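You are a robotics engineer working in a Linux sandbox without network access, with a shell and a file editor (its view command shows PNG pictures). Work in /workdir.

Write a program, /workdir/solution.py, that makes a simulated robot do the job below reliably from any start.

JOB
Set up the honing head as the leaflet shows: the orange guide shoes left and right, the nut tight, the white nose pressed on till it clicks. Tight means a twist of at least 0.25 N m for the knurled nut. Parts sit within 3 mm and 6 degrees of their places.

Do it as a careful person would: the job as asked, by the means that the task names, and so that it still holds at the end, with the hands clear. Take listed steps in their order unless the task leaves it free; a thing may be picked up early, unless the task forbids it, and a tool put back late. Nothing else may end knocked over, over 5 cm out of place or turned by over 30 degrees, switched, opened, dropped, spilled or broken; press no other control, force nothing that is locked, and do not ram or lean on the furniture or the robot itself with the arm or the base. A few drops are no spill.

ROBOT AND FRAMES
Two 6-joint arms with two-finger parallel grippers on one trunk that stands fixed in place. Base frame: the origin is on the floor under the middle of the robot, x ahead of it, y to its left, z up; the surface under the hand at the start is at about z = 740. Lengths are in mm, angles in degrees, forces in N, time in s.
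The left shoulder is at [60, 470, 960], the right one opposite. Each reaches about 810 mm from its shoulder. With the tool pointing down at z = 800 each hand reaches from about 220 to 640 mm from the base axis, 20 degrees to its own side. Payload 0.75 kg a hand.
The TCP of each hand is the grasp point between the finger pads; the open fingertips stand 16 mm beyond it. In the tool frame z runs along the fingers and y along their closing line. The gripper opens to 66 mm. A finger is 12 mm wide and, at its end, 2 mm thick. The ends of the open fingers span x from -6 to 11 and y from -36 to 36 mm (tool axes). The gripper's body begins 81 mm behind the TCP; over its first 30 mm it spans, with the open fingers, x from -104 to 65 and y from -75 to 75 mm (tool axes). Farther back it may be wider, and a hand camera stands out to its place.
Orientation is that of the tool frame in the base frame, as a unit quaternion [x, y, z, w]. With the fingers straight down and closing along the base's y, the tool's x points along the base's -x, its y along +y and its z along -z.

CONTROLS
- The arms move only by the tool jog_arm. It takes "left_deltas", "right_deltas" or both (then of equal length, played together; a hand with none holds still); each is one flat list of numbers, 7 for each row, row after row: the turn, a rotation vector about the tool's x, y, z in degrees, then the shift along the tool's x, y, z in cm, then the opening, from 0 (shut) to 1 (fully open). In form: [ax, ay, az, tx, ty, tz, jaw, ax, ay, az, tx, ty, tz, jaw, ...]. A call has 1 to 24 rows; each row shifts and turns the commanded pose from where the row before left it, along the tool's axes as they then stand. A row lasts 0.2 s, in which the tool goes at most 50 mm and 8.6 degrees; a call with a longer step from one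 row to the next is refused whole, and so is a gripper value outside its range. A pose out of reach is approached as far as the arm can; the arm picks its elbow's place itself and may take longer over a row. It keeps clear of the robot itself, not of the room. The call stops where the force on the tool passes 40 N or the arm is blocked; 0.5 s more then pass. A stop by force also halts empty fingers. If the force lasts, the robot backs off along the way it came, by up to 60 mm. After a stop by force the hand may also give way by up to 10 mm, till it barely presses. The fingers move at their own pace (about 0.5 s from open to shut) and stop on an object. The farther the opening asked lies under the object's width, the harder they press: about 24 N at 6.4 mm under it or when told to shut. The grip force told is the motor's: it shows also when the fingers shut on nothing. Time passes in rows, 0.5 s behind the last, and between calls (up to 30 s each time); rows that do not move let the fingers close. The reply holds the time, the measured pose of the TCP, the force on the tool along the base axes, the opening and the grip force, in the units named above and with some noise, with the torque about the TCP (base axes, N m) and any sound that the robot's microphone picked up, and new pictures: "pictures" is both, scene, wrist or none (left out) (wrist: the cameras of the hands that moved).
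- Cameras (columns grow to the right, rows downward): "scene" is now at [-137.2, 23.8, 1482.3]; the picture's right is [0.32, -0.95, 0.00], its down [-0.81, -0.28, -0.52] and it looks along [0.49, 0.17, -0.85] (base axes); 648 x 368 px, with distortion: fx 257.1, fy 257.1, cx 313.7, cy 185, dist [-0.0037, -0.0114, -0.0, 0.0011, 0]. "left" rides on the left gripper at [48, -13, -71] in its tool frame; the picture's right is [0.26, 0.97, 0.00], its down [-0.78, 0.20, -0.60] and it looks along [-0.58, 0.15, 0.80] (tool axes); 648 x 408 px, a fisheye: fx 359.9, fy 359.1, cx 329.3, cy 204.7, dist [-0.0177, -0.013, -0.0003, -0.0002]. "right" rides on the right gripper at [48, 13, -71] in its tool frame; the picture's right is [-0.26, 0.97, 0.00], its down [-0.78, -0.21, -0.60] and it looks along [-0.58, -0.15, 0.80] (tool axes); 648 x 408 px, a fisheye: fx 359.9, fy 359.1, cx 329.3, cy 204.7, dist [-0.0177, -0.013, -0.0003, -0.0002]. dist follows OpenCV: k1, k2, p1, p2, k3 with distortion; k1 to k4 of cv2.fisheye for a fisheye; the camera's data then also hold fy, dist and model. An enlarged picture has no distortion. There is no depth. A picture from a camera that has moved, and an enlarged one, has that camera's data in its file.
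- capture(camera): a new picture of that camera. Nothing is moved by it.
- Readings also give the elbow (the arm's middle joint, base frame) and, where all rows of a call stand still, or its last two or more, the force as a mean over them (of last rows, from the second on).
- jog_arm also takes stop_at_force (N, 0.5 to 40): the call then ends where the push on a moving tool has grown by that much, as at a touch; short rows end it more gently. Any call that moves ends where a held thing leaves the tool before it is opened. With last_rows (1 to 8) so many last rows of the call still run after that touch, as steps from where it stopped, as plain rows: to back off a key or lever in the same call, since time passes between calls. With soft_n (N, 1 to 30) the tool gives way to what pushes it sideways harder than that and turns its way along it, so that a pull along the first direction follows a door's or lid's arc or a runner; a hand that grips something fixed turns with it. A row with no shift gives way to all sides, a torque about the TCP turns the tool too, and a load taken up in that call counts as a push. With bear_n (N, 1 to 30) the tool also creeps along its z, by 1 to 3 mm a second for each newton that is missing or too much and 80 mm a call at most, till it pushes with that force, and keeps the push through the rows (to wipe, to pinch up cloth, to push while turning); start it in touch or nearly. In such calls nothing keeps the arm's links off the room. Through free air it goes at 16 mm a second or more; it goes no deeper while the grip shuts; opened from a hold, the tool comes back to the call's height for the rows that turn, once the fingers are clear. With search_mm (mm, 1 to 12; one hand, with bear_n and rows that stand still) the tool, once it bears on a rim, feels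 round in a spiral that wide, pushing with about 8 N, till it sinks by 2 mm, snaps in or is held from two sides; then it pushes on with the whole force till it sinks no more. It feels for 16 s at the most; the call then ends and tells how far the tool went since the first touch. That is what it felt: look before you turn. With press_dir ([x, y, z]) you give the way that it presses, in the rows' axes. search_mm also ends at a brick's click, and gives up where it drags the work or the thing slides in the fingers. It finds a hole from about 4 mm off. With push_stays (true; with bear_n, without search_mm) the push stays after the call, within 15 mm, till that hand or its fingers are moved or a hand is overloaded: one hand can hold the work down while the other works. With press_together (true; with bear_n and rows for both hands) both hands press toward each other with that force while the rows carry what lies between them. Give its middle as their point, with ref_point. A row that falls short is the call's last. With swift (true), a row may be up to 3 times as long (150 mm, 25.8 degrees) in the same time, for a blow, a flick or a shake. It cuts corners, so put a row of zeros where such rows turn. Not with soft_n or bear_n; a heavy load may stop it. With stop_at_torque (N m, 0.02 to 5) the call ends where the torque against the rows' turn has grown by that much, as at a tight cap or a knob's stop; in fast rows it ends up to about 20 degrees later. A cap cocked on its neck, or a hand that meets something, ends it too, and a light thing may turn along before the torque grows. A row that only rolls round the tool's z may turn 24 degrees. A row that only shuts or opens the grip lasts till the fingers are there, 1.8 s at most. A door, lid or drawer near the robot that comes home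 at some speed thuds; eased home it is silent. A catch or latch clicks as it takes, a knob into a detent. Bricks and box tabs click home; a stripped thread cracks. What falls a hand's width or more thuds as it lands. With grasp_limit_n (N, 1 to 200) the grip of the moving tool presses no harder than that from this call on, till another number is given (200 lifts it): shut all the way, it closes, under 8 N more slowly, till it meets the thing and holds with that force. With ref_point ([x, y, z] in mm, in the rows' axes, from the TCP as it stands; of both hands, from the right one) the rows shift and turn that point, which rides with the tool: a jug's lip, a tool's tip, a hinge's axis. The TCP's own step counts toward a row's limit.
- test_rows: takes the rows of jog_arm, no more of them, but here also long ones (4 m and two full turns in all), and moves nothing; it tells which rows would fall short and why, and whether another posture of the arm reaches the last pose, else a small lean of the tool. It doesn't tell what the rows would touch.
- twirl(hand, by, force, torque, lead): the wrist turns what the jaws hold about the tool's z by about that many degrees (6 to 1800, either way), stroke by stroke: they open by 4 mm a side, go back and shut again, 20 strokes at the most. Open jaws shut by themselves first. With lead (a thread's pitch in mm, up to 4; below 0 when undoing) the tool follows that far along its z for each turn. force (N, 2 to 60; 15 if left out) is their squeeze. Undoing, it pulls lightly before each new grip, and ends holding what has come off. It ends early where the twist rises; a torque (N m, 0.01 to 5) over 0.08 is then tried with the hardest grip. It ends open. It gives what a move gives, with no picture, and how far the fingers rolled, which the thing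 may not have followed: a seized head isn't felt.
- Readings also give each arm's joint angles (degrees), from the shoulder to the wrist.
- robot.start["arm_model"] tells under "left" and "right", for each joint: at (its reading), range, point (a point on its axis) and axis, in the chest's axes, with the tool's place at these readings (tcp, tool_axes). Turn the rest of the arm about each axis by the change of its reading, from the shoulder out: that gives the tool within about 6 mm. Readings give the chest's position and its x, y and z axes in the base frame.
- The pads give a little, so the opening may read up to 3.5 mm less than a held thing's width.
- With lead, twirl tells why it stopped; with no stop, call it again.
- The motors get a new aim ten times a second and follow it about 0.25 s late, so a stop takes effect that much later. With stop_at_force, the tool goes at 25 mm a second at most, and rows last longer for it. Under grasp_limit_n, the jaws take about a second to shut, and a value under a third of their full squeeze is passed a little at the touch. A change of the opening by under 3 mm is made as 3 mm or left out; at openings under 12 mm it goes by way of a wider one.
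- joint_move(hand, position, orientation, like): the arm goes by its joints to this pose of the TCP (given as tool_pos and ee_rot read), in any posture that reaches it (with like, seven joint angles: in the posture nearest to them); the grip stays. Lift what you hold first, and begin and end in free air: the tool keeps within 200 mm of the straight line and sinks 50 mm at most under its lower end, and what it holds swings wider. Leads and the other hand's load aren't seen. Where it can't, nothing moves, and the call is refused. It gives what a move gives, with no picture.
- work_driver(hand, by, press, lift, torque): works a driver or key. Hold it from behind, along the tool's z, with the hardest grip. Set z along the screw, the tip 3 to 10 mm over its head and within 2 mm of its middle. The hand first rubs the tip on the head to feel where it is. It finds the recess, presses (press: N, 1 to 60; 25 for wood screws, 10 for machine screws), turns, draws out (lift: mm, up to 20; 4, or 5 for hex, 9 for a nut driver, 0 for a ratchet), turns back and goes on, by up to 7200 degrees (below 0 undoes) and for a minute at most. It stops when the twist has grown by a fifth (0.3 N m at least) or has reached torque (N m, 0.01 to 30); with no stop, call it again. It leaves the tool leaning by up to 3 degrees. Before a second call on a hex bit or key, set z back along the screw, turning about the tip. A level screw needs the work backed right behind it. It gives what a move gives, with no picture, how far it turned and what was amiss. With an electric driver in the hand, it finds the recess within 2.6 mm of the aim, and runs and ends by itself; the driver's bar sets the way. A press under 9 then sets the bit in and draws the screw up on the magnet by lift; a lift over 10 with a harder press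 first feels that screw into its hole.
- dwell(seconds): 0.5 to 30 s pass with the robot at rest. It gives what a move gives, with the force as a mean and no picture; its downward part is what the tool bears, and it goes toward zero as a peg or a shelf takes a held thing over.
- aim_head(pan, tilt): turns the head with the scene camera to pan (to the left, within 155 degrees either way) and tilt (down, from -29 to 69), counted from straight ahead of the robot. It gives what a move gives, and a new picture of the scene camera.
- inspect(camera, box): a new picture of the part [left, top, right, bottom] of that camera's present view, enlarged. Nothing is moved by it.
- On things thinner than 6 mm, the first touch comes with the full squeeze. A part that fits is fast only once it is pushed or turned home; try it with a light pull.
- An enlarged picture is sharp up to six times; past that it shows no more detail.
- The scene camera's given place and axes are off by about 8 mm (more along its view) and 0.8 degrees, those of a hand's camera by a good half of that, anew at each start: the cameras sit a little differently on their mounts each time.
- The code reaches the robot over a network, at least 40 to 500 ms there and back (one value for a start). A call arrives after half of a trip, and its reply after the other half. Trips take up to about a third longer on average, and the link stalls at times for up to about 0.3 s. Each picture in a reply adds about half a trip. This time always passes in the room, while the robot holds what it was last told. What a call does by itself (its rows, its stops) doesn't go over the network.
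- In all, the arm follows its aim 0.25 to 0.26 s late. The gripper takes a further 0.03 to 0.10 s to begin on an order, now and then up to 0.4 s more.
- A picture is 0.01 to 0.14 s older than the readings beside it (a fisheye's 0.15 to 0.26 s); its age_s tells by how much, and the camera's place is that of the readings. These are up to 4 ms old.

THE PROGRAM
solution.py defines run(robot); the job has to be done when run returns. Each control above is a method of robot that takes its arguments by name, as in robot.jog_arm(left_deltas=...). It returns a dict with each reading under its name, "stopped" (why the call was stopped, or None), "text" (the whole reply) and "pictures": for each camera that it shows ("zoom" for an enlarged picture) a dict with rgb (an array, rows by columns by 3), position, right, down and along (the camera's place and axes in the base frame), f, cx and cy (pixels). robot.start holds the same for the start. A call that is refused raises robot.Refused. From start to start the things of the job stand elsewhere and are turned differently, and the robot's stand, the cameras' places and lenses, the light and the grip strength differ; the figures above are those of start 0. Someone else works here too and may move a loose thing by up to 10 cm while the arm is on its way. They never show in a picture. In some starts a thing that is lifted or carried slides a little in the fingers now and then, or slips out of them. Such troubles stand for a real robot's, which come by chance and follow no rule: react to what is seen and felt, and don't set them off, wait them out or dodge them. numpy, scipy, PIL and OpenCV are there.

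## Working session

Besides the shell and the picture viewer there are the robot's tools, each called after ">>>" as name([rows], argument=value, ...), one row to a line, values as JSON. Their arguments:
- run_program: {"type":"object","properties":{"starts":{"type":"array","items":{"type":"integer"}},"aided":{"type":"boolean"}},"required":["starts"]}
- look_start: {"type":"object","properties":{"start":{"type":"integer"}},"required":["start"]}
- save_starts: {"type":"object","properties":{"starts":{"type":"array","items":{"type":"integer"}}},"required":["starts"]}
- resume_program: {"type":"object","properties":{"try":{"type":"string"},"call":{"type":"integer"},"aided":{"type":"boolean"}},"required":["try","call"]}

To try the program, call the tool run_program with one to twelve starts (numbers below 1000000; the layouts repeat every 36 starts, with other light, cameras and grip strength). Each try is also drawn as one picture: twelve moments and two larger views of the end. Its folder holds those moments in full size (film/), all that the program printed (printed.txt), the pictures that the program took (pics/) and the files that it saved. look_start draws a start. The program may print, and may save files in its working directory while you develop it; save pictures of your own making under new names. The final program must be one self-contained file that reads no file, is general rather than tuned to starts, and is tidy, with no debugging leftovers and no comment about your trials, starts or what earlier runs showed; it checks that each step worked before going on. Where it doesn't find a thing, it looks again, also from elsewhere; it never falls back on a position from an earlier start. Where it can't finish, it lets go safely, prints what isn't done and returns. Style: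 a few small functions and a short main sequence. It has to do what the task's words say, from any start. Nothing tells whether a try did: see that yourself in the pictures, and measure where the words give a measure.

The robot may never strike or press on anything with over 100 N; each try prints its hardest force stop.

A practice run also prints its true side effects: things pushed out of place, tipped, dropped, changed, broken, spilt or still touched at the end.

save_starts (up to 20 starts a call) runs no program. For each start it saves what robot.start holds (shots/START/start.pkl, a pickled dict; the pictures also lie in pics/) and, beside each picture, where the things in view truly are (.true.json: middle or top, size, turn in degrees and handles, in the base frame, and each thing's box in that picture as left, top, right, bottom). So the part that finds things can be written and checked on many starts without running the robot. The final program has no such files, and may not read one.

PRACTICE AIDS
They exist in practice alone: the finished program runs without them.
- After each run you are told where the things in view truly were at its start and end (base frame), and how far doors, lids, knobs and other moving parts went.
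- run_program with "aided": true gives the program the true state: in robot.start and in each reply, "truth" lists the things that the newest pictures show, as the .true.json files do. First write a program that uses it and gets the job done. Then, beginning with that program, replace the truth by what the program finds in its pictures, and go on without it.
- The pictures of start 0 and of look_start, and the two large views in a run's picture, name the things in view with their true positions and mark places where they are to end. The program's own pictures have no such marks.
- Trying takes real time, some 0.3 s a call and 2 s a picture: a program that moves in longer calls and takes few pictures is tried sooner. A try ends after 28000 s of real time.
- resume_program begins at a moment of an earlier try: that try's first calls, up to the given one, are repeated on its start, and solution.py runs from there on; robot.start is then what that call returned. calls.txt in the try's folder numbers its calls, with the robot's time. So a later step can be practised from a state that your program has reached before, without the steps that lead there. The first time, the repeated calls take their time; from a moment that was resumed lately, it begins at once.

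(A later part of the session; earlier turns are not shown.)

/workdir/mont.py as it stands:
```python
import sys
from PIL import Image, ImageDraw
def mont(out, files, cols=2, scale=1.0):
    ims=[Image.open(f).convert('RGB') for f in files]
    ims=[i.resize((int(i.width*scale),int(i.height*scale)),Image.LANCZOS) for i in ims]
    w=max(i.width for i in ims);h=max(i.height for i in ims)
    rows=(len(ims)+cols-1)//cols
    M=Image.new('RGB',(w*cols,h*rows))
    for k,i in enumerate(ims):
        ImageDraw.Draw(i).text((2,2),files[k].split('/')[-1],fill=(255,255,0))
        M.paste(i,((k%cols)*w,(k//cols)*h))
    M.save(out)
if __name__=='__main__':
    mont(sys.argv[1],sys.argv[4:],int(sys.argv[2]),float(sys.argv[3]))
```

```bash
cd /workdir; cat shapes.py arm.py
```

```text
TABLE = 740.0
BODY_TOP, NECK_TOP, FLANGE_TOP, SLOT_FOOT = 111.4, 133.7, 40.1, 51.4
STONE_RADIUS = 23.57


def stand_shape():
    """The bolted plate with the slotted body; the origin lies on the table, on the body's axis."""
    s = Shape(1.5)
    s.box(-44.1, 44.1, -60.1, 60.1, 0, 9.6)
    for x in (-34, 34):
        for y in (-49.1, 49.1):
            corners = polar(5.66, np.arange(0, 360, 60)) + [x, y]
            s.block(np.c_[corners, [9.6] * 6], np.c_[corners, [14.15] * 6])
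    s.round(21.55, 9.6, 21.55, 34, rims=(0,))
    s.round(30.8, 34, 30.8, FLANGE_TOP)
    s.round(24.55, FLANGE_TOP, 24.55, BODY_TOP, rims=(0,))
    s.round(11.7, BODY_TOP, 11.7, NECK_TOP - 1, rims=(1,))
    s.arc(8.35, NECK_TOP - 0.8)
    half = np.array([(24.3, 3.45, 52), (24.3, 3.45, BODY_TOP), (18.6, 3.45, BODY_TOP),
                     (18.6, 5.42, BODY_TOP), (13.55, 5.42, BODY_TOP)])
    for angle in range(30, 360, 60):
        s.arc(24.55, BODY_TOP, angle + 8.1, angle + 51.9)
        s.line(*apply(spin(angle), np.r_[half, half[::-1] * [1, -1, 1]]))
    return s


def stone_shape():
    """A stone or shoe, standing on its origin, with its T-head toward +x."""
    s = Shape()
    s.box(-9.35, -2.15, -5.8, 5.8, 0, 60)
    s.box(-2.15, 5.5, -2.93, 2.93, 0, 60)
    s.box(5.5, 9.5, -4.7, 4.7, 0, 60)
    return s


def rack_shape():
    s = Shape(1.5)
    s.box(-17.9, 17.9, -130, 130, 0, 20)
    for y in POCKETS:
        s.line(*[(a * 10.4, y + b * 6.9, 20) for a, b in ((1, 1), (1, -1), (-1, -1), (-1, 1), (1, 1))])
    return s


def ring_shape(outer, inner, height, edge, chamfer):
    s = Shape()
    s.ring((outer, edge), (outer, height - edge), (outer - edge, height), (inner + chamfer, height),
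           (inner, height - chamfer), (inner, chamfer), (inner + chamfer, 0), (outer - edge, 0))
    return s


def holder_shape():
    s = Shape()
    s.box(-20.2, 20.2, -45.6, 45.6, 0, 30)
    for y in HOLES:
        s.line(*np.c_[polar(8.7, np.arange(0, 361, 10)) + [0, y], [30] * 37])
    return s


def spring_shape():
    s = Shape()
    a = np.arange(0, 361, 10)
    s.wires += [(np.c_[polar(6.6, a), np.full(len(a), z)], 0.9) for z in (0.9, 45.1)]
    a = np.arange(0, 2701, 10)
    s.wires.append((np.c_[polar(6.6, -a), 45.1 - 44.2 * a / a[-1]], 0.9))
    return s


def cone_shape():
    s = Shape()
    s.round(3, 0, 8.05, 16, rims=(0,))
    s.round(8.05, 16, 8.05, 46.6)
    s.round(5, 46.6, 5, 61.7)
    return s


def nose_shape():
    s = Shape()
    s.round(13, 0, 13, 17.4)
    s.round(13, 17.4, 7, 25.8, rims=(1,))
    return s


def fingers_shape(width):
    """Both fingers; the origin lies midway between their tips."""
    s = Shape()
    for side in (-1, 1):
        tip, root = ([(x, side * (width / 2 + y), z) for x, y in ((x0, y0), (x1, y0), (x1, y1), (x0, y1))]
                     for x0, x1, y0, y1, z in ((-5, 5, 0, 1.65, 0), (-26.2, 17.1, 6, 27.6, -60)))
        s.block(tip, root, edges=False)
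        s.line(root[0], *tip[:3], root[2])
    return s


def palm_shape():
    """The gripper's body and its camera, in the same frame as the fingers."""
    s = Shape(15)
    s.box(-109, 60, -75, 75, -127, -97)
    s.box(30, 62, -35, 35, -97, -77)
    return s


POCKETS, HOLES = np.arange(112.5, -113, -45), (-22.4, 22.4)
STAND, STONE, RACK, HOLDER = stand_shape(), stone_shape(), rack_shape(), holder_shape()
BLACK, RED, NUT = ring_shape(29.65, 25.13, 10, 0.5, 1.2), ring_shape(28.9, 12.35, 10, 0.5, 1.2), ring_shape(19.7, 12, 13, 0.5, 1.2)
SPRING, CONE, NOSE, PALM = spring_shape(), cone_shape(), nose_shape(), palm_shape()


PLAY = np.radians([0.28, 0.85, 0.5, 0.1, 0.13, 0.32])
JITTER = np.radians([0.08, 0.13, 0.22, 0.25, 0.25, 0.25])
TOUCH = 5.5
SCATTER = np.r_[np.zeros((1, 3)), np.random.default_rng(0).normal(size=(1500, 3))]


class Trouble(Exception):
    """A step didn't work."""


class Arm:
    """One arm. Poses are true poses of the hand: the point midway between the fingertips."""

    JOINTS = [0, 1, 3, 4, 5, 6]

    def __init__(self, robot, side):
        self.robot, self.side = robot, side
        model, chest = robot.start["arm_model"][side], np.array(robot.start["chest position"])
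        self.rest = np.array(model["at"])[self.JOINTS]
        self.limits = np.array(model["range"])[self.JOINTS]
        self.points = np.array(model["point"])[self.JOINTS] + chest
        self.axes = np.array(model["axis"])[self.JOINTS]
        self.tool = pose(ortho(np.array(model["tool_axes"]).T), model["tcp"] + chest)
        self.shoulder = self.points[1]
        self.note(robot.start)
        self.lens = robot.start["pictures"][side]
        self.wrist = inv(camera_pose(self.lens)) @ self.read
        self.mount = shift(5, 0, 16)
        self.command, self.slack, self.jaw = self.read, np.zeros(6), 66.0
        self.bias = np.zeros(12)
        self.doubt = np.diag(np.r_[np.radians([1, 1, 1, 2, 2.5, 4]), 10, 10, 6, np.radians([1, 1, 1])] ** 2)
        self.last_sight, self.held = self.read, None

    def note(self, reply):
        self.reply = reply
        self.read = pose(Rotation.from_quat(reply[self.side + "_ee_rot"]).as_matrix(),
                         reply[self.side + "_tool_pos"])
        self.joints = np.array(reply[self.side + "_joint angles"])[self.JOINTS]
        self.width = reply[self.side + "_grip_width"]
        self.push = (reply.get(self.side + "_mean force") or reply[self.side + "_wrist_force"])[2]

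    def forward(self, joints):
        """The hand's pose by the arm's model, and how it changes with each joint."""
        T, axes, points = np.eye(4), [], []
        for axis, point, angle in zip(self.axes, self.points, np.radians(joints - self.rest)):
            axes.append(T[:3, :3] @ axis)
            points.append(apply(T, point))
            T = T @ twist(np.r_[0, 0, 0, axis * angle], point)
        T = T @ self.tool @ self.mount
        return T, np.c_[np.cross(axes, T[:3, 3] - points), axes].T

    def solve(self, goal, joints):
        """Joint angles for a hand pose, and by how many degrees they keep off limits and singularities."""
        scale = np.array([1, 1, 1, 200, 200, 200])
        for _ in range(30):
            T, J = self.forward(joints)
            miss, J = gap(T, goal) * scale, J * scale[:, None]
            if size(miss) < 0.1:
                room = np.minimum(joints - self.limits[:, 0], self.limits[:, 1] - joints).min()
                return joints, min(room, joints[2] - 21, joints[4] - 8)
            step = np.degrees(np.linalg.solve(J.T @ J + 4 * np.eye(6), J.T @ miss))
            joints = np.clip(joints + step * min(1, 20 / np.abs(step).max()), *self.limits.T)
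        return joints, -size(miss) - 20

    def room(self, *goals):
        """By how many degrees the joints keep off limits and singularities at all these poses."""
        rooms = []
        for goal in goals:
            goal = shift(*-self.bias[6:9]) @ goal
            way = goal[:3, 3] - 216 * goal[:3, 2] - self.shoulder
            if size(way) > 612:
                return 612 - size(way) - 20
            waist = self.rest[0] + self.axes[0, 2] * (heading(way) - heading(self.points[4] - self.shoulder))
            roll = (heading(goal[:, 1]) - 90 - heading(way) + 180) % 360 - 180
            rooms.append(self.solve(goal, np.array([waist, 35, 75, 0, 60, -roll]))[1])
        return min(rooms)

    def within_reach(self, goal):
        """The goal, drawn toward the shoulder as far as the arm needs."""
        inward = np.r_[polar(5, heading(self.shoulder - goal[:3, 3]))[0], 0]
        while size(goal[:3, 3] - 216 * goal[:3, 2] - self.bias[6:9] - self.shoulder) > 592 and size((goal[:3, 3] - self.shoulder)[:2]) > 300:
            goal = shift(*inward) @ goal
        return goal

    def slopes(self, joints):
        return np.c_[self.forward(joints)[1], np.eye(6)]

    @property
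    def hand(self):
        return moved(self.read @ self.mount, self.slopes(self.joints) @ self.bias)

    def reading_for(self, goal):
        """What the motors read when the hand truly is at goal."""
        joints = self.solve(goal, self.joints)[0]
        return moved(goal, -self.slopes(joints) @ self.bias) @ inv(self.mount)

    def jog(self, path, hold=2, **options):
        """Send the commanded tool through the given poses, a row each, and keep track of the joints' play."""
        joints, hand, poses = self.joints, self.read @ self.mount, [self.command] + path
        steps = np.array([gap(A, B) for A, B in zip(poses, path)] + [np.zeros(6)] * hold)
        rows = [[*np.degrees(step[3:] @ T[:3, :3]), *step[:3] @ T[:3, :3] / 10, self.jaw / 66]
                for step, T in zip(steps, path + poses[-1:] * hold)]
        for first in range(0, len(rows), 24):
            deltas = np.round(rows[first:first + 24], 5).ravel().tolist()
            self.note(self.robot.jog_arm(**{self.side + "_deltas": deltas}, **options))
            if self.reply["stopped"]:
                self.command, self.slack = self.read, np.zeros(6)
                return self.reply
        J = self.forward(self.joints)[1]
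        turns = [np.linalg.solve(J, gap(A @ self.mount, B @ self.mount)) for A, B in zip(poses, path)]
        if np.abs(steps[:, 3:]).max() < 1e-6 and np.abs(steps).sum() < 40:
            turned = np.radians(self.joints - joints)
            turned += np.linalg.pinv(J[:3]) @ (gap(hand, self.read @ self.mount)[:3] - J[:3] @ turned)
            lag = self.slack + sum(turns) - turned
            sure = (turned * np.sign(lag) > JITTER) | (np.abs(lag) > PLAY)
            self.slack = lag - 0.7 * sure * (lag - np.sign(lag) * PLAY)
            self.command = poses[-1]
        else:
            for turn in turns:
                self.slack = np.clip(self.slack + turn, -PLAY, PLAY)
            self.command = self.ideal()
        return self.reply

    def ideal(self):
        return moved(self.read @ self.mount, self.forward(self.joints)[1] @ self.slack) @ inv(self.mount)

    def line(self, target, stride):
        way = gap(self.command, target)
        n = int(max(size(way[:3]) / stride, np.degrees(size(way[3:])) / 7)) + 1
        path = [moved(self.command, way * (i + 1) / n) for i in range(n)]
        joints = self.joints
        for T in path:
            joints, room = self.solve(T @ self.mount, joints)
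            if room < -6:
                raise Trouble(f"the {self.side} hand can't reach {T[:3, 3].round()}")
        return path

    def move(self, goal, stride=35, hold=2):
        """Go straight to a pose through free air, to within a few millimetres."""
        self.command, goal = self.ideal(), self.reading_for(goal) @ self.mount
        J = self.forward(self.solve(goal, self.joints)[0])[1]
        turns = np.linalg.solve(J, gap(self.read @ self.mount, goal))
        slack = np.clip(self.slack + 8 * turns, -PLAY, PLAY)
        return self.jog(self.line(moved(goal, J @ slack) @ inv(self.mount), stride), hold)

    def creep(self, way, point=(0, 0, 0)):
        """Shift a point that rides with the hand by a short way, allowing for the joints' play."""
        J = self.forward(self.joints)[1]
        effect = J[:3] + np.cross(J[3:].T, self.hand[:3, :3] @ point).T
        drive, step = np.linalg.inv(J)[:, :3], np.array(way, float)
        for radius in (10, 4, 1.5, 0.5, 0.15):
            steps = step + radius * SCATTER
            lag, cost = self.slack + steps @ drive.T, 0.001 * (steps ** 2).sum(1)
            cost += 0.15 * (np.degrees(steps @ drive[2]) ** 2)
            for doubt, weight in ((-0.4, 0.3), (-0.1, 1), (0.2, 0.1)):
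                far = PLAY * (1 + doubt)
                turns = lag - np.clip(lag, -np.where(self.slack > 0, far, PLAY), np.where(self.slack > 0, PLAY, far))
                cost += weight * ((turns @ effect.T - way) ** 2 @ [1, 1, 0.3])
            step = steps[np.argmin(cost)]
        self.jog([shift(*step * part) @ self.command for part in (0.5, 1)])

    def miss(self, goal, point):
        return apply(goal, point) - apply(self.hand, point)

    def settle(self, goal, across=1.0, height=1.5, point=(0, 0, 0)):
        """Bring a point that rides with the hand to where goal has it, through free air."""
        for _ in range(8):
            miss = self.miss(goal, point)
            if size(miss[:2]) < across and abs(miss[2]) < height:
                return True
            if self.push > TOUCH:
                break
            self.creep(miss, point)
        return False

    def lower(self, goal, stride, point=(0, 0, 0), force=TOUCH):
        """Sink to the goal's height, keeping over it; False if something holds the hand up before."""
        for _ in range(int(12 - 1.5 * self.miss(goal, point)[2] / stride)):
            miss = self.miss(goal, point)
            if miss[2] > -0.8:
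                return True
            if self.push > force or self.reply["stopped"]:
                break
            self.creep([*np.clip(miss[:2], -2, 2), np.clip(miss[2], -stride, -1.5)], point)
        return False

    def grip(self, width, force=200):
        self.jaw = width
        self.jog([], 1, grasp_limit_n=force)

    def picture(self, centre, span):
        """An enlarged picture of what lies within span (mm) round a point."""
        v = apply(self.wrist @ self.mount @ inv(self.hand), centre)
        f, off = self.lens["f"], max(size(v[:2]), 1e-6)
        pixel = [self.lens["cx"], self.lens["cy"]] + f * np.arctan2(off, v[2]) * v[:2] / off
        half = np.clip(f * np.arctan(span / 2 / size(v)), 54, 204)
        pixel = np.clip(pixel, 0.5 * half, np.array([648, 408]) - 0.5 * half)
        box = np.clip(np.r_[pixel - half, pixel + half], 0, [648, 408] * 2)
        picture = Picture(self.robot.inspect(camera=self.side, box=[int(x) for x in box])["pictures"]["zoom"])
        self.read = picture.T @ self.wrist
        picture.T = self.hand @ inv(self.wrist @ self.mount)
        picture.cover = [(fingers_shape(self.width), self.hand)]
        return picture

    def calibrate(self):
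        """Find where the fingertips are as the camera sees them."""
        self.grip(30)
        self.jog([], 2)
        picture = self.picture(apply(self.hand, [0, 0, -10]), 75)
        (fingers, hand), picture.cover = picture.cover[0], []
        guesses = [shift(*depth * picture.T[:3, 2]) @ hand for depth in (-8, 0, 8)]
        seen, score = best(locate([picture], fingers, T, T[:3, 3], belief(6, 0.5), 16) for T in guesses)
        if score < 0.8:
            raise Trouble(f"the {self.side} camera doesn't make out its fingers")
        self.mount = self.mount @ inv(hand) @ seen

    def sight(self, picture, shape, place, others=()):
        """Learn from a fixed thing in a new picture where the hand truly is; corrects the picture too."""
        way = gap(self.last_sight, self.read)
        far = min(1, size(way[:3]) / 250 + size(way[3:]) / 2 + 0.04)
        doubt = self.doubt + np.diag(np.r_[np.zeros(6), [8 * far] * 3, [np.radians(0.8 * far)] * 3] ** 2)
        H, hand = self.slopes(self.joints), self.hand
        spread = H @ doubt @ H.T
        radius, angle = (2.5 * np.sqrt(np.diag(spread)[k:k + 3].max()) for k in (0, 3))
        turns = (0, -4, 4, -8, 8) if angle > 0.08 else (0,)
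        seen, score = locate([picture], shape, place, hand[:3, 3], np.linalg.inv(spread),
                             np.clip(radius, 3, 35), others, turns)
        if score < 0.45:
            return False
        gain = doubt @ H.T @ np.linalg.inv(spread)
        self.bias = self.bias + gain @ gap(hand, place @ inv(seen) @ hand)
        self.doubt = doubt - gain @ (spread - np.linalg.inv(belief(0.3, 0.2))) @ gain.T
        self.last_sight = self.read
        change = place @ inv(seen)
        picture.T = change @ picture.T
        picture.cover[0] = (picture.cover[0][0], change @ hand)
        return True
```

```bash
cd /workdir; cat cell.py dbg.py e12.py ck.py; cat runs/019_start3/log.txt
```

```text
class Part:
    """A loose part. It is taken with the fingertips at the point hold, and belongs at seat on the stand."""

    def __init__(self, name, shape, seat, hold, width, skin=None, colour=None):
        self.name, self.shape, self.seat, self.hold, self.width = name, shape, seat, hold, width
        self.skin, self.colour = skin, colour
        self.round = shape is not STONE
        self.pose = None

    def grip(self, turn, tilt):
        """The hand's pose in the part's frame."""
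        if self.round:
            return aim(turn, tilt, [0, 0, self.hold])
        return aim(turn, tilt, [0, 0, self.hold] if turn % 180 else [-5.5, 0, self.hold - 1])

    def across(self, grip):
        return 18.8 if not self.round and abs(grip[0, 1]) > 0.7 else self.width

    def has_colour(self, picture, T):
        change = np.log(picture.colour(apply(T, self.skin)) / self.colour)
        return np.ptp(change) < 0.35 and abs(change.mean()) < 0.45


def apart(a, A, b, B):
    """About how far two shapes at their poses are from each other."""
    if size(A[:3, 3] - B[:3, 3]) > 320:
        return 100
    return min(a.distance(apply(inv(A) @ B, b.cloud)), b.distance(apply(inv(B) @ A, a.cloud)))


def upright(T):
    return shift(*T[:3, 3]) @ spin(heading(T[:, 0]))


def search(picture, shape, yaws=(0,), accept=lambda T: True):
    """Where a shape stands on the table in front of the robot, or None."""
    found = []
    for yaw in yaws:
        guess = shift(460, 0, TABLE) @ spin(yaw)
        for T in candidates(picture, shape, guess, np.eye(3, 2) * [0.55, 1], 440, count=20 // len(yaws)):
            if accept(T):
                found.append(refine([picture], shape, T, T, T[:3, 3], belief([10, 10, 3], [0.3, 0.3, 6]), (), (2, 1, 1)))
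    T, score = best(found)
    return shift(*T[:2, 3], TABLE) @ spin(heading(T[:, 0])) if score > 0.7 else None


class Cell:
    """The robot, and what it knows about the things in front of it."""

    def __init__(self, robot):
        self.robot = robot
        self.left, self.right = self.arms = Arm(robot, "left"), Arm(robot, "right")
        self.stand = self.rack = self.holder = None
        self.parts = []

    def things(self, but=None):
        fixed = [(STAND, self.stand), (RACK, self.rack), (HOLDER, self.holder)]
        loose = [(part.shape, part.pose) for part in self.parts if part is not but]
        return [(shape, T) for shape, T in fixed + loose if T is not None]

    def clearance(self, hand, opening, part):
        """How near the open gripper comes to anything but the part."""
        gripper = (fingers_shape(opening), PALM)
        near = [apart(a, hand, b, T) for a in gripper for b, T in self.things(part)]
        return min(near + [apply(hand, PALM.cloud)[:, 2].min() - TABLE - 10])

    def travel(self, arm, goal, height=205):
        """Go up, across at the given height over the table, and down."""
        for T in (arm.hand, goal):
            if T[2, 3] < TABLE + height - 10:
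                arm.move(arm.within_reach(shift(z=TABLE + height - T[2, 3]) @ T), hold=0)
        arm.move(goal)

    def park(self, arm):
        side = np.sign(arm.shoulder[1])
        goal = aim(-10 * side, 0, [280, 440 * side, TABLE + 200])
        if size(arm.hand[:3, 3] - goal[:3, 3]) > 40:
            self.travel(arm, goal)

    def overview(self):
        """The table as the head sees it, with the arms out of the way."""
        for arm in self.arms:
            self.park(arm)
        view = self.robot.aim_head(pan=0, tilt=50)["pictures"]["scene"]
        half = view["f"] * np.array([0.46, 0.26])
        centre = np.array([view["cx"], view["cy"]])
        box = [int(x) for x in np.r_[centre - half, centre + half]]
        return Picture(self.robot.inspect(camera="scene", box=box)["pictures"]["zoom"])

    def find(self, picture, part):
        def accept(T):
            free = all(apart(part.shape, shift(z=3) @ T, *thing) > -3 for thing in self.things(part))
            return part.has_colour(picture, T) and free
        part.pose = search(picture, part.shape, accept=accept)

    def look(self, arm, part, radius, others=None):
        """See where a part that isn't in the hand lies."""
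        middle = apply(part.pose, part.shape.middle)
        picture = arm.picture(middle, part.shape.span + 2 * radius + 10)
        T, score = locate([picture], part.shape, part.pose, middle, belief(radius / 2, [0.7, 0.7, 5]),
                          radius, self.things(part), (0, -5, 5) if radius > 10 and not part.round else (0,))
        if score < 0.4:
            raise Trouble(f"the {part.name} isn't where it was")
        part.pose = T

    def look_held(self, arm, part):
        """See how the part sits in the fingers."""
        guess = arm.hand @ arm.held
        picture = arm.picture(apply(guess, part.shape.middle), part.shape.span + 25)
        hand = arm.hand
        T, score = locate([picture], part.shape, hand @ arm.held, hand[:3, 3], belief(2, 3), 6, self.things(part))
        if score < 0.4:
            raise Trouble(f"the {part.name} isn't seen in the fingers")
        arm.held, part.pose = inv(hand) @ T, T

    def opening(self, part, grip):
        return min(66, part.across(grip) + 16)

    def pick(self, arm, part, grip, fixture=None):
        arm.jaw = self.opening(part, grip)
        self.travel(arm, part.pose @ grip @ shift(z=-90))
        if fixture:
            arm.sight(arm.picture(apply(part.pose, [0, 0, 20]), 170), *fixture, self.things(None)[3:])
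        self.look(arm, part, 8 if fixture else 25)
        arm.move(part.pose @ grip @ shift(z=-36))
        self.look(arm, part, 6)
        arm.move(shift(z=10) @ part.pose @ grip)
        arm.settle(shift(z=9) @ part.pose @ grip, 1.2, 3)
        arm.lower(part.pose @ grip, 3.5)
        self.look(arm, part, 4)
        arm.settle(part.pose @ grip, 1.2, 1.5)
        arm.held = inv(arm.hand) @ part.pose
        arm.grip(0)
        print('gripped', part.name, arm.width, arm.reply[arm.side + '_grasp_force'], inv(arm.held)[:3, 3])
        if not -4.5 < arm.width - part.across(grip) < 1.5:
            raise Trouble(f"the fingers missed the {part.name}")
        arm.move(shift(z=45) @ arm.hand, stride=8)
        self.look_held(arm, part)
        print('held', inv(arm.held)[:3, 3], np.degrees(gap(grip, inv(arm.held))[3:]), arm.width)

    def watch(self, part):
        """Measure the part in the left hand against the stand, with both hands' cameras."""
        left, pictures = self.left, []
        for arm in (self.right, left):
            guess = left.hand @ left.held
            picture = arm.picture(apply(guess, [0, 0, 0]), 140)
            if arm is not left:
                picture.cover += [(fingers_shape(left.width), left.hand), (PALM, left.hand)]
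            if arm.sight(picture, STAND, self.stand, [(part.shape, guess)] + self.things(part)[1:]):
                pictures.append(picture)
        hand = left.hand
        for picture in pictures:
            T, score = locate([picture], part.shape, hand @ left.held, hand[:3, 3], belief(1.5, 2), 4, self.things(part))
            g = gap(self.stand @ part.seat, T); print('    single', g[:3], np.degrees(g[3:]))
        T, score = locate(pictures, part.shape, hand @ left.held, hand[:3, 3], belief(1.5, 2), 4, self.things(part))
        g = gap(self.stand @ part.seat, T); print('    joint ', g[:3], np.degrees(g[3:]))
        left.held, part.pose = inv(hand) @ T, T

    def over(self, part, z, azimuth=-40):
        """The left hand's pose that holds the part over its seat, at a height over the table."""
        T = self.stand @ shift(z=z - part.seat[2, 3]) @ part.seat
        if part.round:
            T = T @ spin(azimuth - heading((T @ inv(self.left.held))[:, 2]))
        return T @ inv(self.left.held)

    def thread(self, part, entry):
        """Bring the part's lower end down past the rim at the height entry."""
        left = self.left
        self.travel(left, self.over(part, max(entry + 22, 146)))
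        self.watch(part)
        left.move(self.over(part, entry + 8))
        for attempt in range(8):
            self.watch(part)
            tip = left.held[:3, 3]
            left.lower(self.over(part, entry + 2), 3, tip)
            left.settle(self.over(part, entry + 1.8), 0.35, 1.3, tip)
            if left.lower(self.over(part, entry - 5), 2.5, tip):
                return
            self.watch(part)
            left.move(self.over(part, entry + 6))
        raise Trouble(f"the {part.name} doesn't go in")

    def vantage(self):
        self.right.jaw = 66
        self.travel(self.right, self.stand @ aim(60, 38, [0, 0, BODY_TOP]) @ shift(x=5, z=-175))
        self.right.sight(self.right.picture(apply(self.stand, [0, 0, 70]), 170), STAND, self.stand, self.things()[1:])


def survey(cell):
    for arm in cell.arms:
        cell.park(arm)
        arm.calibrate()
    picture = cell.overview()
    cell.stand = search(picture, STAND, range(-20, 21, 10))
    cell.rack = search(picture, RACK, range(-10, 11, 5))
    cell.holder = search(picture, HOLDER, range(-20, 21, 10))
    black = Part("black ring", BLACK, shift(z=FLANGE_TOP), 4.5, 59.5, circle(27.5, 10), (0.45, 0.45, 0.46))
    red = Part("red ring", RED, shift(z=BODY_TOP), 4.5, 58, circle(21, 10), (1.15, 0.35, 0.28))
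    nut = Part("nut", NUT, shift(z=BODY_TOP + 10), 5, 39.5, circle(16, 13), (1.26, 1.02, 0.43))
    nose = Part("nose", NOSE, shift(z=150), 8, 26, circle(5, 25), (1.6, 1.55, 1.48))
    for part in (black, red, nut, nose):
        cell.find(picture, part)
        cell.parts.append(part)
    pockets = [cell.rack @ shift(y=y, z=4) for y in POCKETS]
    face = [(-9.3, y, z) for y in (-2, 0, 2) for z in (30, 40, 50)]
    pockets.sort(key=lambda T: -np.divide(*picture.colour(apply(T, face))[:2]))
    stones = []
    for T, angle in zip(pockets, (90, -90, 30, -30, 150, -150)):
        name = "guide shoe" if abs(angle) == 90 else "stone"
        stones.append(Part(name, STONE, spin(angle + 180) @ shift(-STONE_RADIUS, 0, SLOT_FOOT), 49, 11.6))
        stones[-1].pose = T
    spring = Part("spring", SPRING, shift(z=60), 37, 15)
    cone = Part("feed cone", CONE, shift(z=90), 52, 10)
    cone.pose, spring.pose = (cell.holder @ shift(y=y, z=4) for y in HOLES)
    cell.parts = [black, *stones, spring, cone, red, nut, nose]


import time, pickle, os
import builtins
_out = open('log.txt', 'w', buffering=1)
say = builtins.print
def print(*a): builtins.print(*a, file=_out)
np.set_printoptions(precision=2, suppress=True, linewidth=200)
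_locate, _count = locate, [0]
def overlay(pic, items):
    im = (255 * (pic.rgb / 255) ** 0.7).astype(np.uint8)
    for (shape, T, others), c in zip(items, [(255, 0, 255), (0, 255, 255), (255, 255, 0)] * 5):
        P, _ = pic.visible(shape, T, others)
        for u in pic.project(apply(T, P))[0] if len(P) else []:
            cv2.circle(im, tuple(int(a) for a in np.round(u * 16)), 13, c, -1, cv2.LINE_AA, 4)
    return im
def locate(pictures, shape, guess, about, information, radius, others=(), turns=(0,)):
    t = time.process_time()
    T, score = _locate(pictures, shape, guess, about, information, radius, others, turns)
    _count[0] += 1
    name = next((k for k, v in globals().items() if v is shape), getattr(shape, 'name', '?'))
    print(f'  L{_count[0]} {name} s={score:.2f} r={radius:.0f} d={apply(T @ inv(guess), about) - about} w={np.degrees(gap(guess, T)[3:])} {time.process_time() - t:.1f}s')
    for k, pic in enumerate(pictures):
        cv2.imwrite(f'L{_count[0]:03d}{"abc"[k]}.jpg', overlay(pic, [(shape, T, others)])[..., ::-1], [1, 88])
    return T, score
_jog = Arm.jog
VERBOSE = [False]
LOG = []
def jog(self, path, hold=2, **options):
    c0, r0, s0 = self.command, self.read, self.slack
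    r = _jog(self, path, hold, **options)
    c = (path or [c0])[-1]
    LOG.append(dict(side=self.side, t=r['t'], c0=c0, c=c, r0=r0, read=self.read, q=self.joints, s0=s0, n=len(path), F=r[self.side + '_wrist_force'], M=r[self.side + '_moment'], w=self.width))
    if r['stopped'] or VERBOSE[0]:
        print(f"    {self.side[0]} #{self.robot.n} at {self.hand[:3, 3].round(1)} cmd {gap(c0, c)[:3].round(1)} s {(self.slack / PLAY).round(1)} F {r[self.side + '_wrist_force']} {self.push} w {self.width}", r['stopped'] or '')
    return r
Arm.jog = jog
_settle = Arm.settle
def settle(self, goal, *a, **k):
    t = self.reply['t']; n = self.robot.n
    ok = _settle(self, goal, *a, **k)
    g = gap(self.hand, goal)
    print(f"  settle {self.side[0]} {ok} calls {self.robot.n - n} #{self.robot.n} miss {g[:3]} {np.degrees(g[3:]).round(1)} q {self.joints.round()}")
    return ok
Arm.settle = settle
_lower = Arm.lower
def lower(self, goal, *a, **k):
    n = self.robot.n
    ok = _lower(self, goal, *a, **k)
    g = gap(self.hand, goal)
    print(f"  lower {self.side[0]} {ok} calls {self.robot.n - n} #{self.robot.n} miss {g[:3]} {np.degrees(g[3:]).round(1)} push {self.push}")
    return ok
Arm.lower = lower
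class Counting:
    def __init__(s, robot): s._r = robot; s.n = 0; s.start = robot.start; s.Refused = robot.Refused; s.truth = {}
    def __getattr__(s, name):
        def f(**k):
            s.n += 1
            r = getattr(s._r, name)(**k); s.last = r
            return r
        return f
def truth(robot, name):
    t = robot.start['truth']
    return [x for x in (t if isinstance(t, list) else t['things']) if x['name'] == name]
def plain(o):
    return {k: v for k, v in o.__dict__.items() if v is None or isinstance(v, (np.ndarray, float, int, bool, str))}
def checkpoint(cell, tag):
    st = {k: v for k, v in cell.robot.start.items() if k != 'pictures'}
    st['pictures'] = {k: {a: b for a, b in v.items() if a != 'rgb'} for k, v in cell.robot.start['pictures'].items()}
    d = dict(n=cell.robot.n, start=st, cell=plain(cell), arms=[plain(a) for a in cell.arms], parts=[plain(p) for p in cell.parts],
             shapes=[next(k for k, v in globals().items() if v is p.shape) for p in cell.parts], extra=[(p.skin, p.colour) for p in cell.parts])
    pickle.dump(d, open(f'ck_{tag}.pkl', 'wb')); print('CHECKPOINT', tag, 'call', cell.robot.n, 't', cell.robot.last['t'] if 't' in cell.robot.last else '')
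def restore(robot, blob):
    import base64, zlib
    d = pickle.loads(zlib.decompress(base64.b64decode(blob)))
    now = robot.start; robot.start = d['start']; robot.n = d['n']
    cell = Cell(robot); cell.__dict__.update(d['cell'])
    for a, s in zip(cell.arms, d['arms']): a.__dict__.update(s); a.reply = now
    for p, shape, (skin, colour) in zip(d['parts'], d['shapes'], d['extra']):
        q = Part.__new__(Part); q.__dict__.update(p); q.shape = globals()[shape]; q.skin, q.colour = skin, colour; cell.parts.append(q)
    return cell


def run(robot):
    robot = Counting(robot)
    cell = Cell(robot); survey(cell); L, R = cell.arms
    cell.vantage()
    cell.travel(L, cell.stand @ aim(-40, 20, [0, 0, BODY_TOP]) @ shift(z=-110))
    L.sight(L.picture(apply(cell.stand, [0, 0, 70]), 170), STAND, cell.stand, cell.things()[1:])
    part = cell.parts[0]
    VERBOSE[0] = True
    for attempt in range(3):
        grips = [part.grip(az, 30) for az in range(-120, 61, 15)]
        grip = max(grips, key=lambda g: min(L.room(part.pose @ g, part.pose @ g @ shift(z=-90)), cell.clearance(part.pose @ g, 66, part), 20) - 0.02 * abs(heading(g[:, 2]) + 40))
        print('az', heading(grip[:, 2]), L.room(part.pose @ grip), cell.clearance(part.pose @ grip, 66, part))
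        try:
            cell.pick(L, part, grip); break
        except Trouble as t:
            print(t); cell.find(cell.overview(), part); print(part.pose[:3, 3]); cell.vantage()
    checkpoint(cell, 'ring')
    cell.thread(part, BODY_TOP)
    L.lower(cell.over(part, FLANGE_TOP + 2), 7, L.held[:3, 3], 10)
    L.grip(66)
    R.picture(apply(cell.stand, [0, 0, 60]), 130)
    L.move(shift(z=120) @ L.hand, 15)
    R.picture(apply(cell.stand, [0, 0, 60]), 130)
    checkpoint(cell, 'ringdone')
import sys,base64,zlib,pickle
b=open(sys.argv[1],'rb').read()
open('/workdir/state.py','w').write('\nSTATE = '+repr(base64.b64encode(zlib.compress(b)).decode())+'\n');print('call',pickle.loads(b)['n'])
  L1 ? s=0.88 r=16 d=[ 5.86 -1.42 -2.38] w=[0.4  0.25 1.52] 0.1s
  L2 ? s=0.99 r=16 d=[ 3.44 -0.48 -1.71] w=[-0.28  0.16 -0.45] 0.1s
  L3 ? s=0.99 r=16 d=[-1.37 -0.75  4.66] w=[-0.28  0.16 -0.45] 0.1s
  L4 ? s=0.97 r=16 d=[ 0.18  4.69 -4.35] w=[-0.05 -0.08  0.36] 0.1s
  L5 ? s=0.97 r=16 d=[-4.62  4.99  2.04] w=[-0.05 -0.08  0.36] 0.1s
  L6 ? s=0.67 r=16 d=[-7.06  6.36  1.52] w=[-0.19 -0.15 -0.54] 0.1s
  L7 STAND s=0.77 r=35 d=[-0.45  6.56 -5.76] w=[-2.54 -2.99  5.35] 0.7s
  L8 STAND s=0.80 r=35 d=[ 9.31 13.92 -2.47] w=[ 1.44  1.24 -1.09] 0.8s
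az 0.0 21.297016964260642 22.86063321906387
    l #15 at [520.5  62.7 941.3] cmd [ 0.4  0.  10.3] s [ 1.   1.  -1.  -1.   1.  -0.3] F [-10.6, 8.0, -4.6] -4.6 w 66.0 
    l #16 at [509.5 180.7 952.6] cmd [-29.  120.8  13.8] s [-1. -1.  1. -1. -1.  1.] F [7.5, -6.1, 0.1] 0.1 w 66.0 
    l #17 at [497.  180.8 819.7] cmd [ -18.5   -3.2 -144.4] s [ 1.  1.  1. -1. -1.  1.] F [1.6, -0.6, 2.7] 2.64 w 66.0 
  L9 BLACK s=0.79 r=25 d=[1.75 1.82 1.54] w=[-0.03 -0.16  0.24] 0.3s
    l #19 at [524.8 181.9 777.6] cmd [ 33.6   2.1 -37.6] s [-1.  1. -1. -1. -1.  1.] F [-5.5, 5.0, 2.5] 2.2 w 66.0 
  L10 BLACK s=0.74 r=6 d=[ 0.78 -0.46  0.03] w=[ 0.04 -0.13  1.38] 0.2s
    l #21 at [540.9 181.1 755.9] cmd [ 17.2  -0.2 -21.9] s [-1.  1. -1. -1. -1.  1.] F [-6.9, 4.5, 3.6] 3.04 w 66.0 
    l #22 at [543.  179.6 754.4] cmd [ 1.2  0.1 -0.9] s [-1.1  0.9 -0.8  0.8  0.1  0.2] F [-7.2, 5.1, 1.5] 2.6 w 66.0 
    l #23 at [542.3 180.7 755.5] cmd [-0.9 -4.2  7.9] s [ 0.4  0.1 -0.9  1.1 -0.8 -0.9] F [-3.4, 3.0, -0.3] -0.65 w 66.0 
  settle l True calls 2 #23 miss [-0.02  0.5  -0.42] [-0.2 -0.2 -0.9] q [ 36.  44.  86. -37.  34.  66.]
    l #24 at [541.3 180.4 752.9] cmd [-6.1  2.7 -9.2] s [ 0.8  0.3  0.9 -1.3 -1.1  0.9] F [2.8, -2.0, 0.6] 0.48 w 66.0 
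    l #25 at [541.7 179.  751.1] cmd [ 4.9  3.4 -5.6] s [-1.2  1.1 -0.4  0.3 -1.  -0.2] F [-1.3, -0.2, 3.3] 2.75 w 66.0 
    l #26 at [542.4 181.2 746.8] cmd [ 1.   1.2 -2.4] s [-1.   1.  -0.6 -0.7 -0.7  0.4] F [-3.1, 1.8, 3.3] 2.84 w 66.0 
  lower l True calls 3 #26 miss [-0.11 -0.03 -0.71] [ 0.2  0.5 -0.2] push 2.84
  L11 BLACK s=0.74 r=4 d=[-2.22 -0.6   1.13] w=[ 0.01  0.03 -4.54] 0.3s
    l #28 at [540.1 182.1 746.2] cmd [-2.5 -6.4  7. ] s [ 1.1  0.2 -1.2  2.1  1.4 -1. ] F [-1.3, 1.5, -0.5] -0.92 w 66.0 
    l #29 at [539.2 182.4 746. ] cmd [ 0.  -1.2  1.1] s [ 1.1  0.2 -1.1  1.   0.9 -1.1] F [-2.5, 1.6, -1.0] -1.34 w 66.0 
    l #30 at [539.5 179.3 747.2] cmd [-0.4 -0.8 -3.8] s [ 0.9  0.8 -1.  -1.4 -0.8  0.7] F [-5.5, 5.1, 1.7] 2.37 w 66.0 
    l #31 at [540.  179.7 747.3] cmd [3.6 4.4 2.9] s [-1.   0.4 -0.8 -0.9 -1.1 -0.8] F [-5.6, 4.1, 0.2] 0.54 w 66.0 
  settle l True calls 4 #31 miss [ 0.01  0.9  -0.09] [-0.2 -0.  -4.9] q [ 37.  44.  87. -38.  32.  68.]
    l #32 at [540.  179.4 747.5] cmd [0. 0. 0.] s [-1.   0.4 -0.5 -2.1 -1.2  0.1] F [-5.7, 4.2, -0.7] 0.25 w 58.1 
gripped black ring 58.1 32.8 [ 0.04 -0.9   4.59]
    l #33 at [542.2 180.1 793.1] cmd [ 2.6 -3.  56.8] s [-0.6 -1.  -1.   1.   1.  -1. ] F [-1.1, 0.7, -5.3] -5.48 w 58.1 
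  L12 BLACK s=0.84 r=6 d=[ 3.43 -1.09 -1.81] w=[ 0.15 -0.09 -0.12] 0.2s
held [-3.44  0.03  6.4 ] [0.05 0.11 5.06] 58.1
CHECKPOINT ring call 34 t 
    l #35 at [539.1 183.6 944.8] cmd [ -3.    0.1 151.8] s [-0.2 -1.  -1.   1.   1.  -1. ] F [0.5, 0.3, -5.5] -5.5 w 58.1 
    l #36 at [558.   38.1 942.7] cmd [   2.2 -140.6  -18.3] s [ 1.  1. -1.  1.  1. -1.] F [-12.3, 11.0, -3.5] -3.5 w 58.1 
    l #37 at [538.8  42.4 891.8] cmd [-18.2   4.8 -37.7] s [ 1. -1.  1. -1. -1.  1.] F [12.0, -9.8, -1.9] -1.59 w 58.1 
  L13 STAND s=0.84 r=3 d=[0.16 0.08 0.26] w=[-0.09  0.03 -0.13] 0.2s
  L14 STAND s=0.88 r=7 d=[ 0.3  -0.3  -0.03] w=[ 0.02 -0.04 -0.12] 0.2s
  L15 BLACK s=0.84 r=4 d=[ 0.29 -0.07 -0.42] w=[-0.33 -0.05  0.02] 0.2s
    single [ -1.62   0.81 105.04] [ -0.43  -0.14 -44.41]
  L16 BLACK s=0.86 r=4 d=[-0.07  0.03 -0.13] w=[ 0.03  0.06 -0.01] 0.2s
    single [ -1.99   0.95 105.31] [ -0.13   0.1  -44.44]
  L17 BLACK s=0.84 r=4 d=[ 0.2  -0.12 -0.35] w=[-0.23 -0.02  0.  ] 0.5s
    joint  [ -1.7    0.77 105.11] [ -0.34  -0.08 -44.43]
    l #40 at [540.9  42.2 858.6] cmd [  1.4   1.8 -44.7] s [ 0.4  1.   1.  -1.  -1.  -1. ] F [-8.6, 7.1, 0.3] -0.01 w 58.1 
  L18 STAND s=0.79 r=3 d=[0.01 0.33 0.15] w=[-0.06 -0.   -0.05] 0.2s
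  L19 STAND s=0.83 r=4 d=[0.19 0.02 0.08] w=[ 0.02 -0.    0.13] 0.2s
  L20 BLACK s=0.79 r=4 d=[ 0.   -0.33  0.03] w=[ 0.04  0.01 -0.02] 0.2s
    single [ 0.32  0.38 71.88] [  0.55   0.61 -44.76]
  L21 BLACK s=0.84 r=4 d=[-0.22  0.14  0.2 ] w=[ 0.22  0.06 -0.01] 0.2s
    single [ 0.08  0.88 72.04] [  0.7    0.73 -44.75]
  L22 BLACK s=0.80 r=4 d=[ 0.08 -0.13 -0.12] w=[ 0.12 -0.1   0.62] 0.5s
    joint  [ 0.43  0.62 71.73] [  0.67   0.54 -44.12]
  lower l True calls 0 #42 miss [-0.47 -0.54  1.52] [-0.8 -0.2  0.2] push -0.01
    l #43 at [541.2  41.2 859. ] cmd [-1.7 -1.9  0.7] s [ 1.1  0.9  0.9 -1.2  1.1  0.1] F [3.9, -1.8, 1.2] 0.51 w 58.1 
    l #44 at [541.   41.2 858.8] cmd [-0.3 -0.1  0.9] s [ 1.   0.8  0.9 -1.1  1.2  0.2] F [5.5, -4.7, 0.1] 0.54 w 58.1 
    l #45 at [540.8  41.2 858.6] cmd [-0.2 -0.2  0. ] s [ 1.   0.8  0.8 -1.1  1.1  0.3] F [5.4, -4.2, 0.0] -0.27 w 58.1 
    l #46 at [540.5  41.2 858.4] cmd [-0.1 -0.1 -0.2] s [ 1.   0.9  0.7 -1.1  0.8  0.4] F [6.6, -4.8, -0.2] 0.12 w 58.1 
    l #47 at [539.6  40.2 863.2] cmd [4.6 0.  5.5] s [-0.2  1.1 -1.  -1.6 -0.4  0.9] F [-8.5, 7.0, -2.0] -1.64 w 58.1 
    l #48 at [541.4  39.6 865. ] cmd [ 2.6  2.  -1.8] s [-1.   1.1 -0.8 -1.1 -1.4  0.8] F [-11.2, 8.4, -0.4] -0.33 w 58.1 
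    l #49 at [540.4  40.6 860.7] cmd [-5.   0.   1.2] s [ 0.2 -0.1  1.  -1.7 -1.   1.4] F [7.6, -6.9, -0.1] 0.31 w 58.1 
    l #50 at [539.6  41.7 858.7] cmd [-1.4 -1.4 -0.3] s [ 1.  -0.1  0.9 -1.3 -1.   1.4] F [8.5, -6.6, -0.8] -1.01 w 58.1 
  settle l False calls 8 #50 miss [ 0.95 -0.42  1.38] [-1.1 -0.6  0.9] q [40. 45. 60. -1. 48. -1.]
    l #51 at [540.   41.9 856.2] cmd [-0.2  0.1 -8.5] s [ 1.   0.6  0.9 -0.5 -1.1  0.8] F [6.2, -4.6, 1.0] 0.25 w 58.1 
    l #52 at [540.   41.2 854.4] cmd [ 2.8  1.2 -4.8] s [-0.2  1.   0.3  1.1 -1.3 -0.3] F [-6.8, 5.1, -0.1] 1.01 w 58.1 
    l #53 at [540.7  41.1 853.3] cmd [ 2.   2.2 -1.5] s [-1.   1.   0.3  0.7 -0.9 -0.9] F [-5.0, 4.0, 1.6] 1.51 w 58.1 
  lower l True calls 3 #53 miss [-0.21  0.13 -0.07] [-0.6 -0.1  0.8] push 1.51
    l #54 at [540.6  40.9 846.7] cmd [ 0.2 -1.9 -4.7] s [-0.6  1.  -0.2 -0.3 -1.  -0.3] F [-9.2, 7.1, 1.5] 0.63 w 58.1 
    l #55 at [540.8  41.  840.3] cmd [-0.5 -2.7 -4.9] s [ 0.4  1.  -0.8 -1.3 -1.6  0.8] F [-12.6, 10.3, 0.9] 1.37 w 58.1 
    l #56 at [540.6  40.9 833.4] cmd [-3.   2.8 -9. ] s [ 0.2  0.7  0.8 -0.3  1.2  0.5] F [3.4, -3.1, 1.4] 1.79 w 58.1 
    l #57 at [540.9  41.  825.9] cmd [-0.1 -2.5 -7.6] s [0.9 1.  0.2 0.2 0.5 0.8] F [-5.7, 5.2, 0.5] 0.88 w 58.1 
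    l #58 at [540.9  41.  818.9] cmd [ 1.7  0.5 -5.9] s [ 0.3  1.   0.1  1.  -0.9  0.2] F [-9.7, 9.2, 0.8] 1.22 w 58.1 
    l #59 at [540.7  41.  812.2] cmd [-0.2 -1.9 -5.4] s [ 0.8  0.9  0.4  0.8 -2.2  0.3] F [-13.3, 12.1, 3.1] 2.86 w 58.1 
    l #60 at [541.   40.6 809.4] cmd [ 0.8 -1.1 -5.1] s [ 0.8  1.1  0.5  1.1 -2.5  0.5] F [-18.8, 16.2, 6.9] 6.32 w 58.1 
    l #61 at [542.5  39.4 804.8] cmd [ 0.8 -1.  -3.6] s [ 1.   0.9  1.1  0.9 -2.   0.3] F [-17.4, 15.9, 5.6] 6.44 w 58.3 
    l #62 at [542.3  39.3 802. ] cmd [-1.8  1.9 -6.1] s [ 0.8  0.9  1.4  0.8 -1.6  0.3] F [-5.3, 5.6, 5.6] 6.6 w 58.3 
    l #63 at [542.3  39.3 795.9] cmd [-1.6  1.1 -6.9] s [0.8 0.9 1.3 1.1 0.6 0.6] F [-3.9, 3.8, 5.8] 5.42 w 58.3 
    l #64 at [542.6  39.4 789.8] cmd [ 1.4 -1.6 -1.7] s [1.  0.9 0.2 1.  1.8 0.7] F [-14.7, 13.4, 4.2] 4.51 w 58.3 
  lower l True calls 11 #64 miss [-2.05  1.87 -0.81] [-1.3 -0.4  0.7] push 4.51
    l #65 at [542.9  40.  789.7] cmd [0. 0. 0.] s [0.9 0.9 0.2 2.2 1.1 0.7] F [0.7, 0.4, -0.4] 0.22 w 66.0 
    l #67 at [542.3  38.6 914.8] cmd [  4.4  -3.7 142.1] s [ 1. -1. -1.  1.  1. -1.] F [-0.6, -0.1, -4.4] -3.84 w 66.0 
CHECKPOINT ringdone call 68 t 
```

```bash
cd /workdir; ls runs/019_start3 runs/019_start3/pics | head -120; ls runs | tail; cat shots/3/pics/000_scene.true.json | head -150
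```

```text
runs/019_start3:
L001a.jpg
L002a.jpg
L003a.jpg
L004a.jpg
L005a.jpg
L006a.jpg
L007a.jpg
L008a.jpg
L009a.jpg
L010a.jpg
L011a.jpg
L012a.jpg
L013a.jpg
L014a.jpg
L015a.jpg
L016a.jpg
L017a.jpg
L017b.jpg
L018a.jpg
L019a.jpg
L020a.jpg
L021a.jpg
L022a.jpg
L022b.jpg
calls.txt
ck_ring.pkl
ck_ringdone.pkl
film
film.png
log.txt
pics
printed.txt
solution.py

runs/019_start3/pics:
000_left.json
000_left.png
000_right.json
000_right.png
000_scene.json
000_scene.png
004_zoom.json
004_zoom.png
010_zoom.json
010_zoom.png
011_scene.json
011_scene.png
012_zoom.json
012_zoom.png
015_zoom.json
015_zoom.png
017_zoom.json
017_zoom.png
022_zoom.json
022_zoom.png
025_zoom.json
025_zoom.png
033_zoom.json
033_zoom.png
042_zoom.json
042_zoom.png
047_zoom.json
047_zoom.png
048_zoom.json
048_zoom.png
050_zoom.json
050_zoom.png
051_zoom.json
051_zoom.png
081_zoom.json
081_zoom.png
084_zoom.json
084_zoom.png
013_start3
014_start0
015_start0
016_start0
016_start11
016_start5
017_start11
017_start5
018_start5
019_start3
{"time_s": 0.0, "things": [{"name": "lower keeper ring", "centre": [546.0, 192.0, 745.0], "size": [60.0, 59.0, 10.0], "yaw": -122.0, "tilt": 0, "foot_top_z": [740.0, 750.0], "box": [297, 232, 312, 246]}, {"name": "honing stone", "centre": [580.0, -88.0, 774.0], "size": [19.0, 12.0, 60.0], "yaw": 180.0, "tilt": 0, "foot_top_z": [744.0, 804.0], "box": [376, 231, 382, 243]}, {"name": "honing stone", "centre": [580.0, -133.0, 774.0], "size": [19.0, 12.0, 60.0], "yaw": 180.0, "tilt": 0, "foot_top_z": [744.0, 804.0], "box": [388, 233, 394, 245]}, {"name": "honing stone", "centre": [580.0, -178.0, 774.0], "size": [19.0, 12.0, 60.0], "yaw": 180.0, "tilt": 0, "foot_top_z": [744.0, 804.0]}, {"name": "honing stone", "centre": [580.0, -223.0, 774.0], "size": [19.0, 12.0, 60.0], "yaw": 180.0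, "tilt": 0, "foot_top_z": [744.0, 804.0], "box": [413, 237, 420, 249]}, {"name": "guide shoe", "centre": [580.0, -268.0, 774.0], "size": [19.0, 12.0, 60.0], "yaw": 180.0, "tilt": 0, "foot_top_z": [744.0, 804.0], "box": [426, 242, 433, 251]}, {"name": "guide shoe", "centre": [580.0, -313.0, 774.0], "size": [19.0, 12.0, 60.0], "yaw": 180.0, "tilt": 0, "foot_top_z": [744.0, 804.0]}, {"name": "return spring", "centre": [620.0, 262.0, 767.0], "size": [15.0, 15.0, 46.0], "yaw": -90.0, "tilt": 0, "foot_top_z": [744.0, 790.0]}, {"name": "feed cone", "centre": [620.0, 218.0, 775.0], "size": [16.0, 16.0, 62.0], "yaw": -90.0, "tilt": 0, "foot_top_z": [744.0, 806.0]}, {"name": "upper keeper ring", "centre": [423.0, 218.0, 745.0], "size": [58.0, 58.0, 10.0], "yaw": -77.0, "tilt": 0, "foot_top_z": [740.0, 750.0], "box": [280, 256, 297, 272]}, {"name": "knurled nut", "centre": [418.0, 13.0, 746.0], "size": [40.0, 40.0, 13.0], "yaw": -89.0, "tilt": 0, "foot_top_z": [740.0, 753.0], "box": [341, 269, 354, 281]}, {"name": "pilot nose", "centre": [420.0, -183.0, 753.0], "size": [26.0, 26.0, 26.0], "yaw": -93.0, "tilt": 0, "foot_top_z": [740.0, 766.0], "box": [402, 279, 412, 290]}]}
```

View /workdir/start0/pics/000_scene.png

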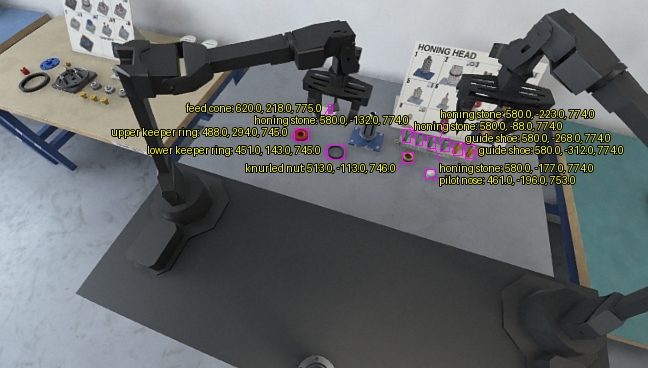

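```bash
cd /workdir; ls pics v | head -80; python3 mont.py v/a.png 3 0.7 runs/019_start3/L008a.jpg runs/019_start3/L011a.jpg runs/019_start3/L022a.jpg runs/019_start3/L022b.jpg runs/019_start3/pics/081_zoom.png runs/019_start3/pics/012_zoom.png
```

```text
pics:

v:
G.pkl
a.png
b.png
log.txt
log15.pkl
ringviews.pkl
x1.png
x2.png
```

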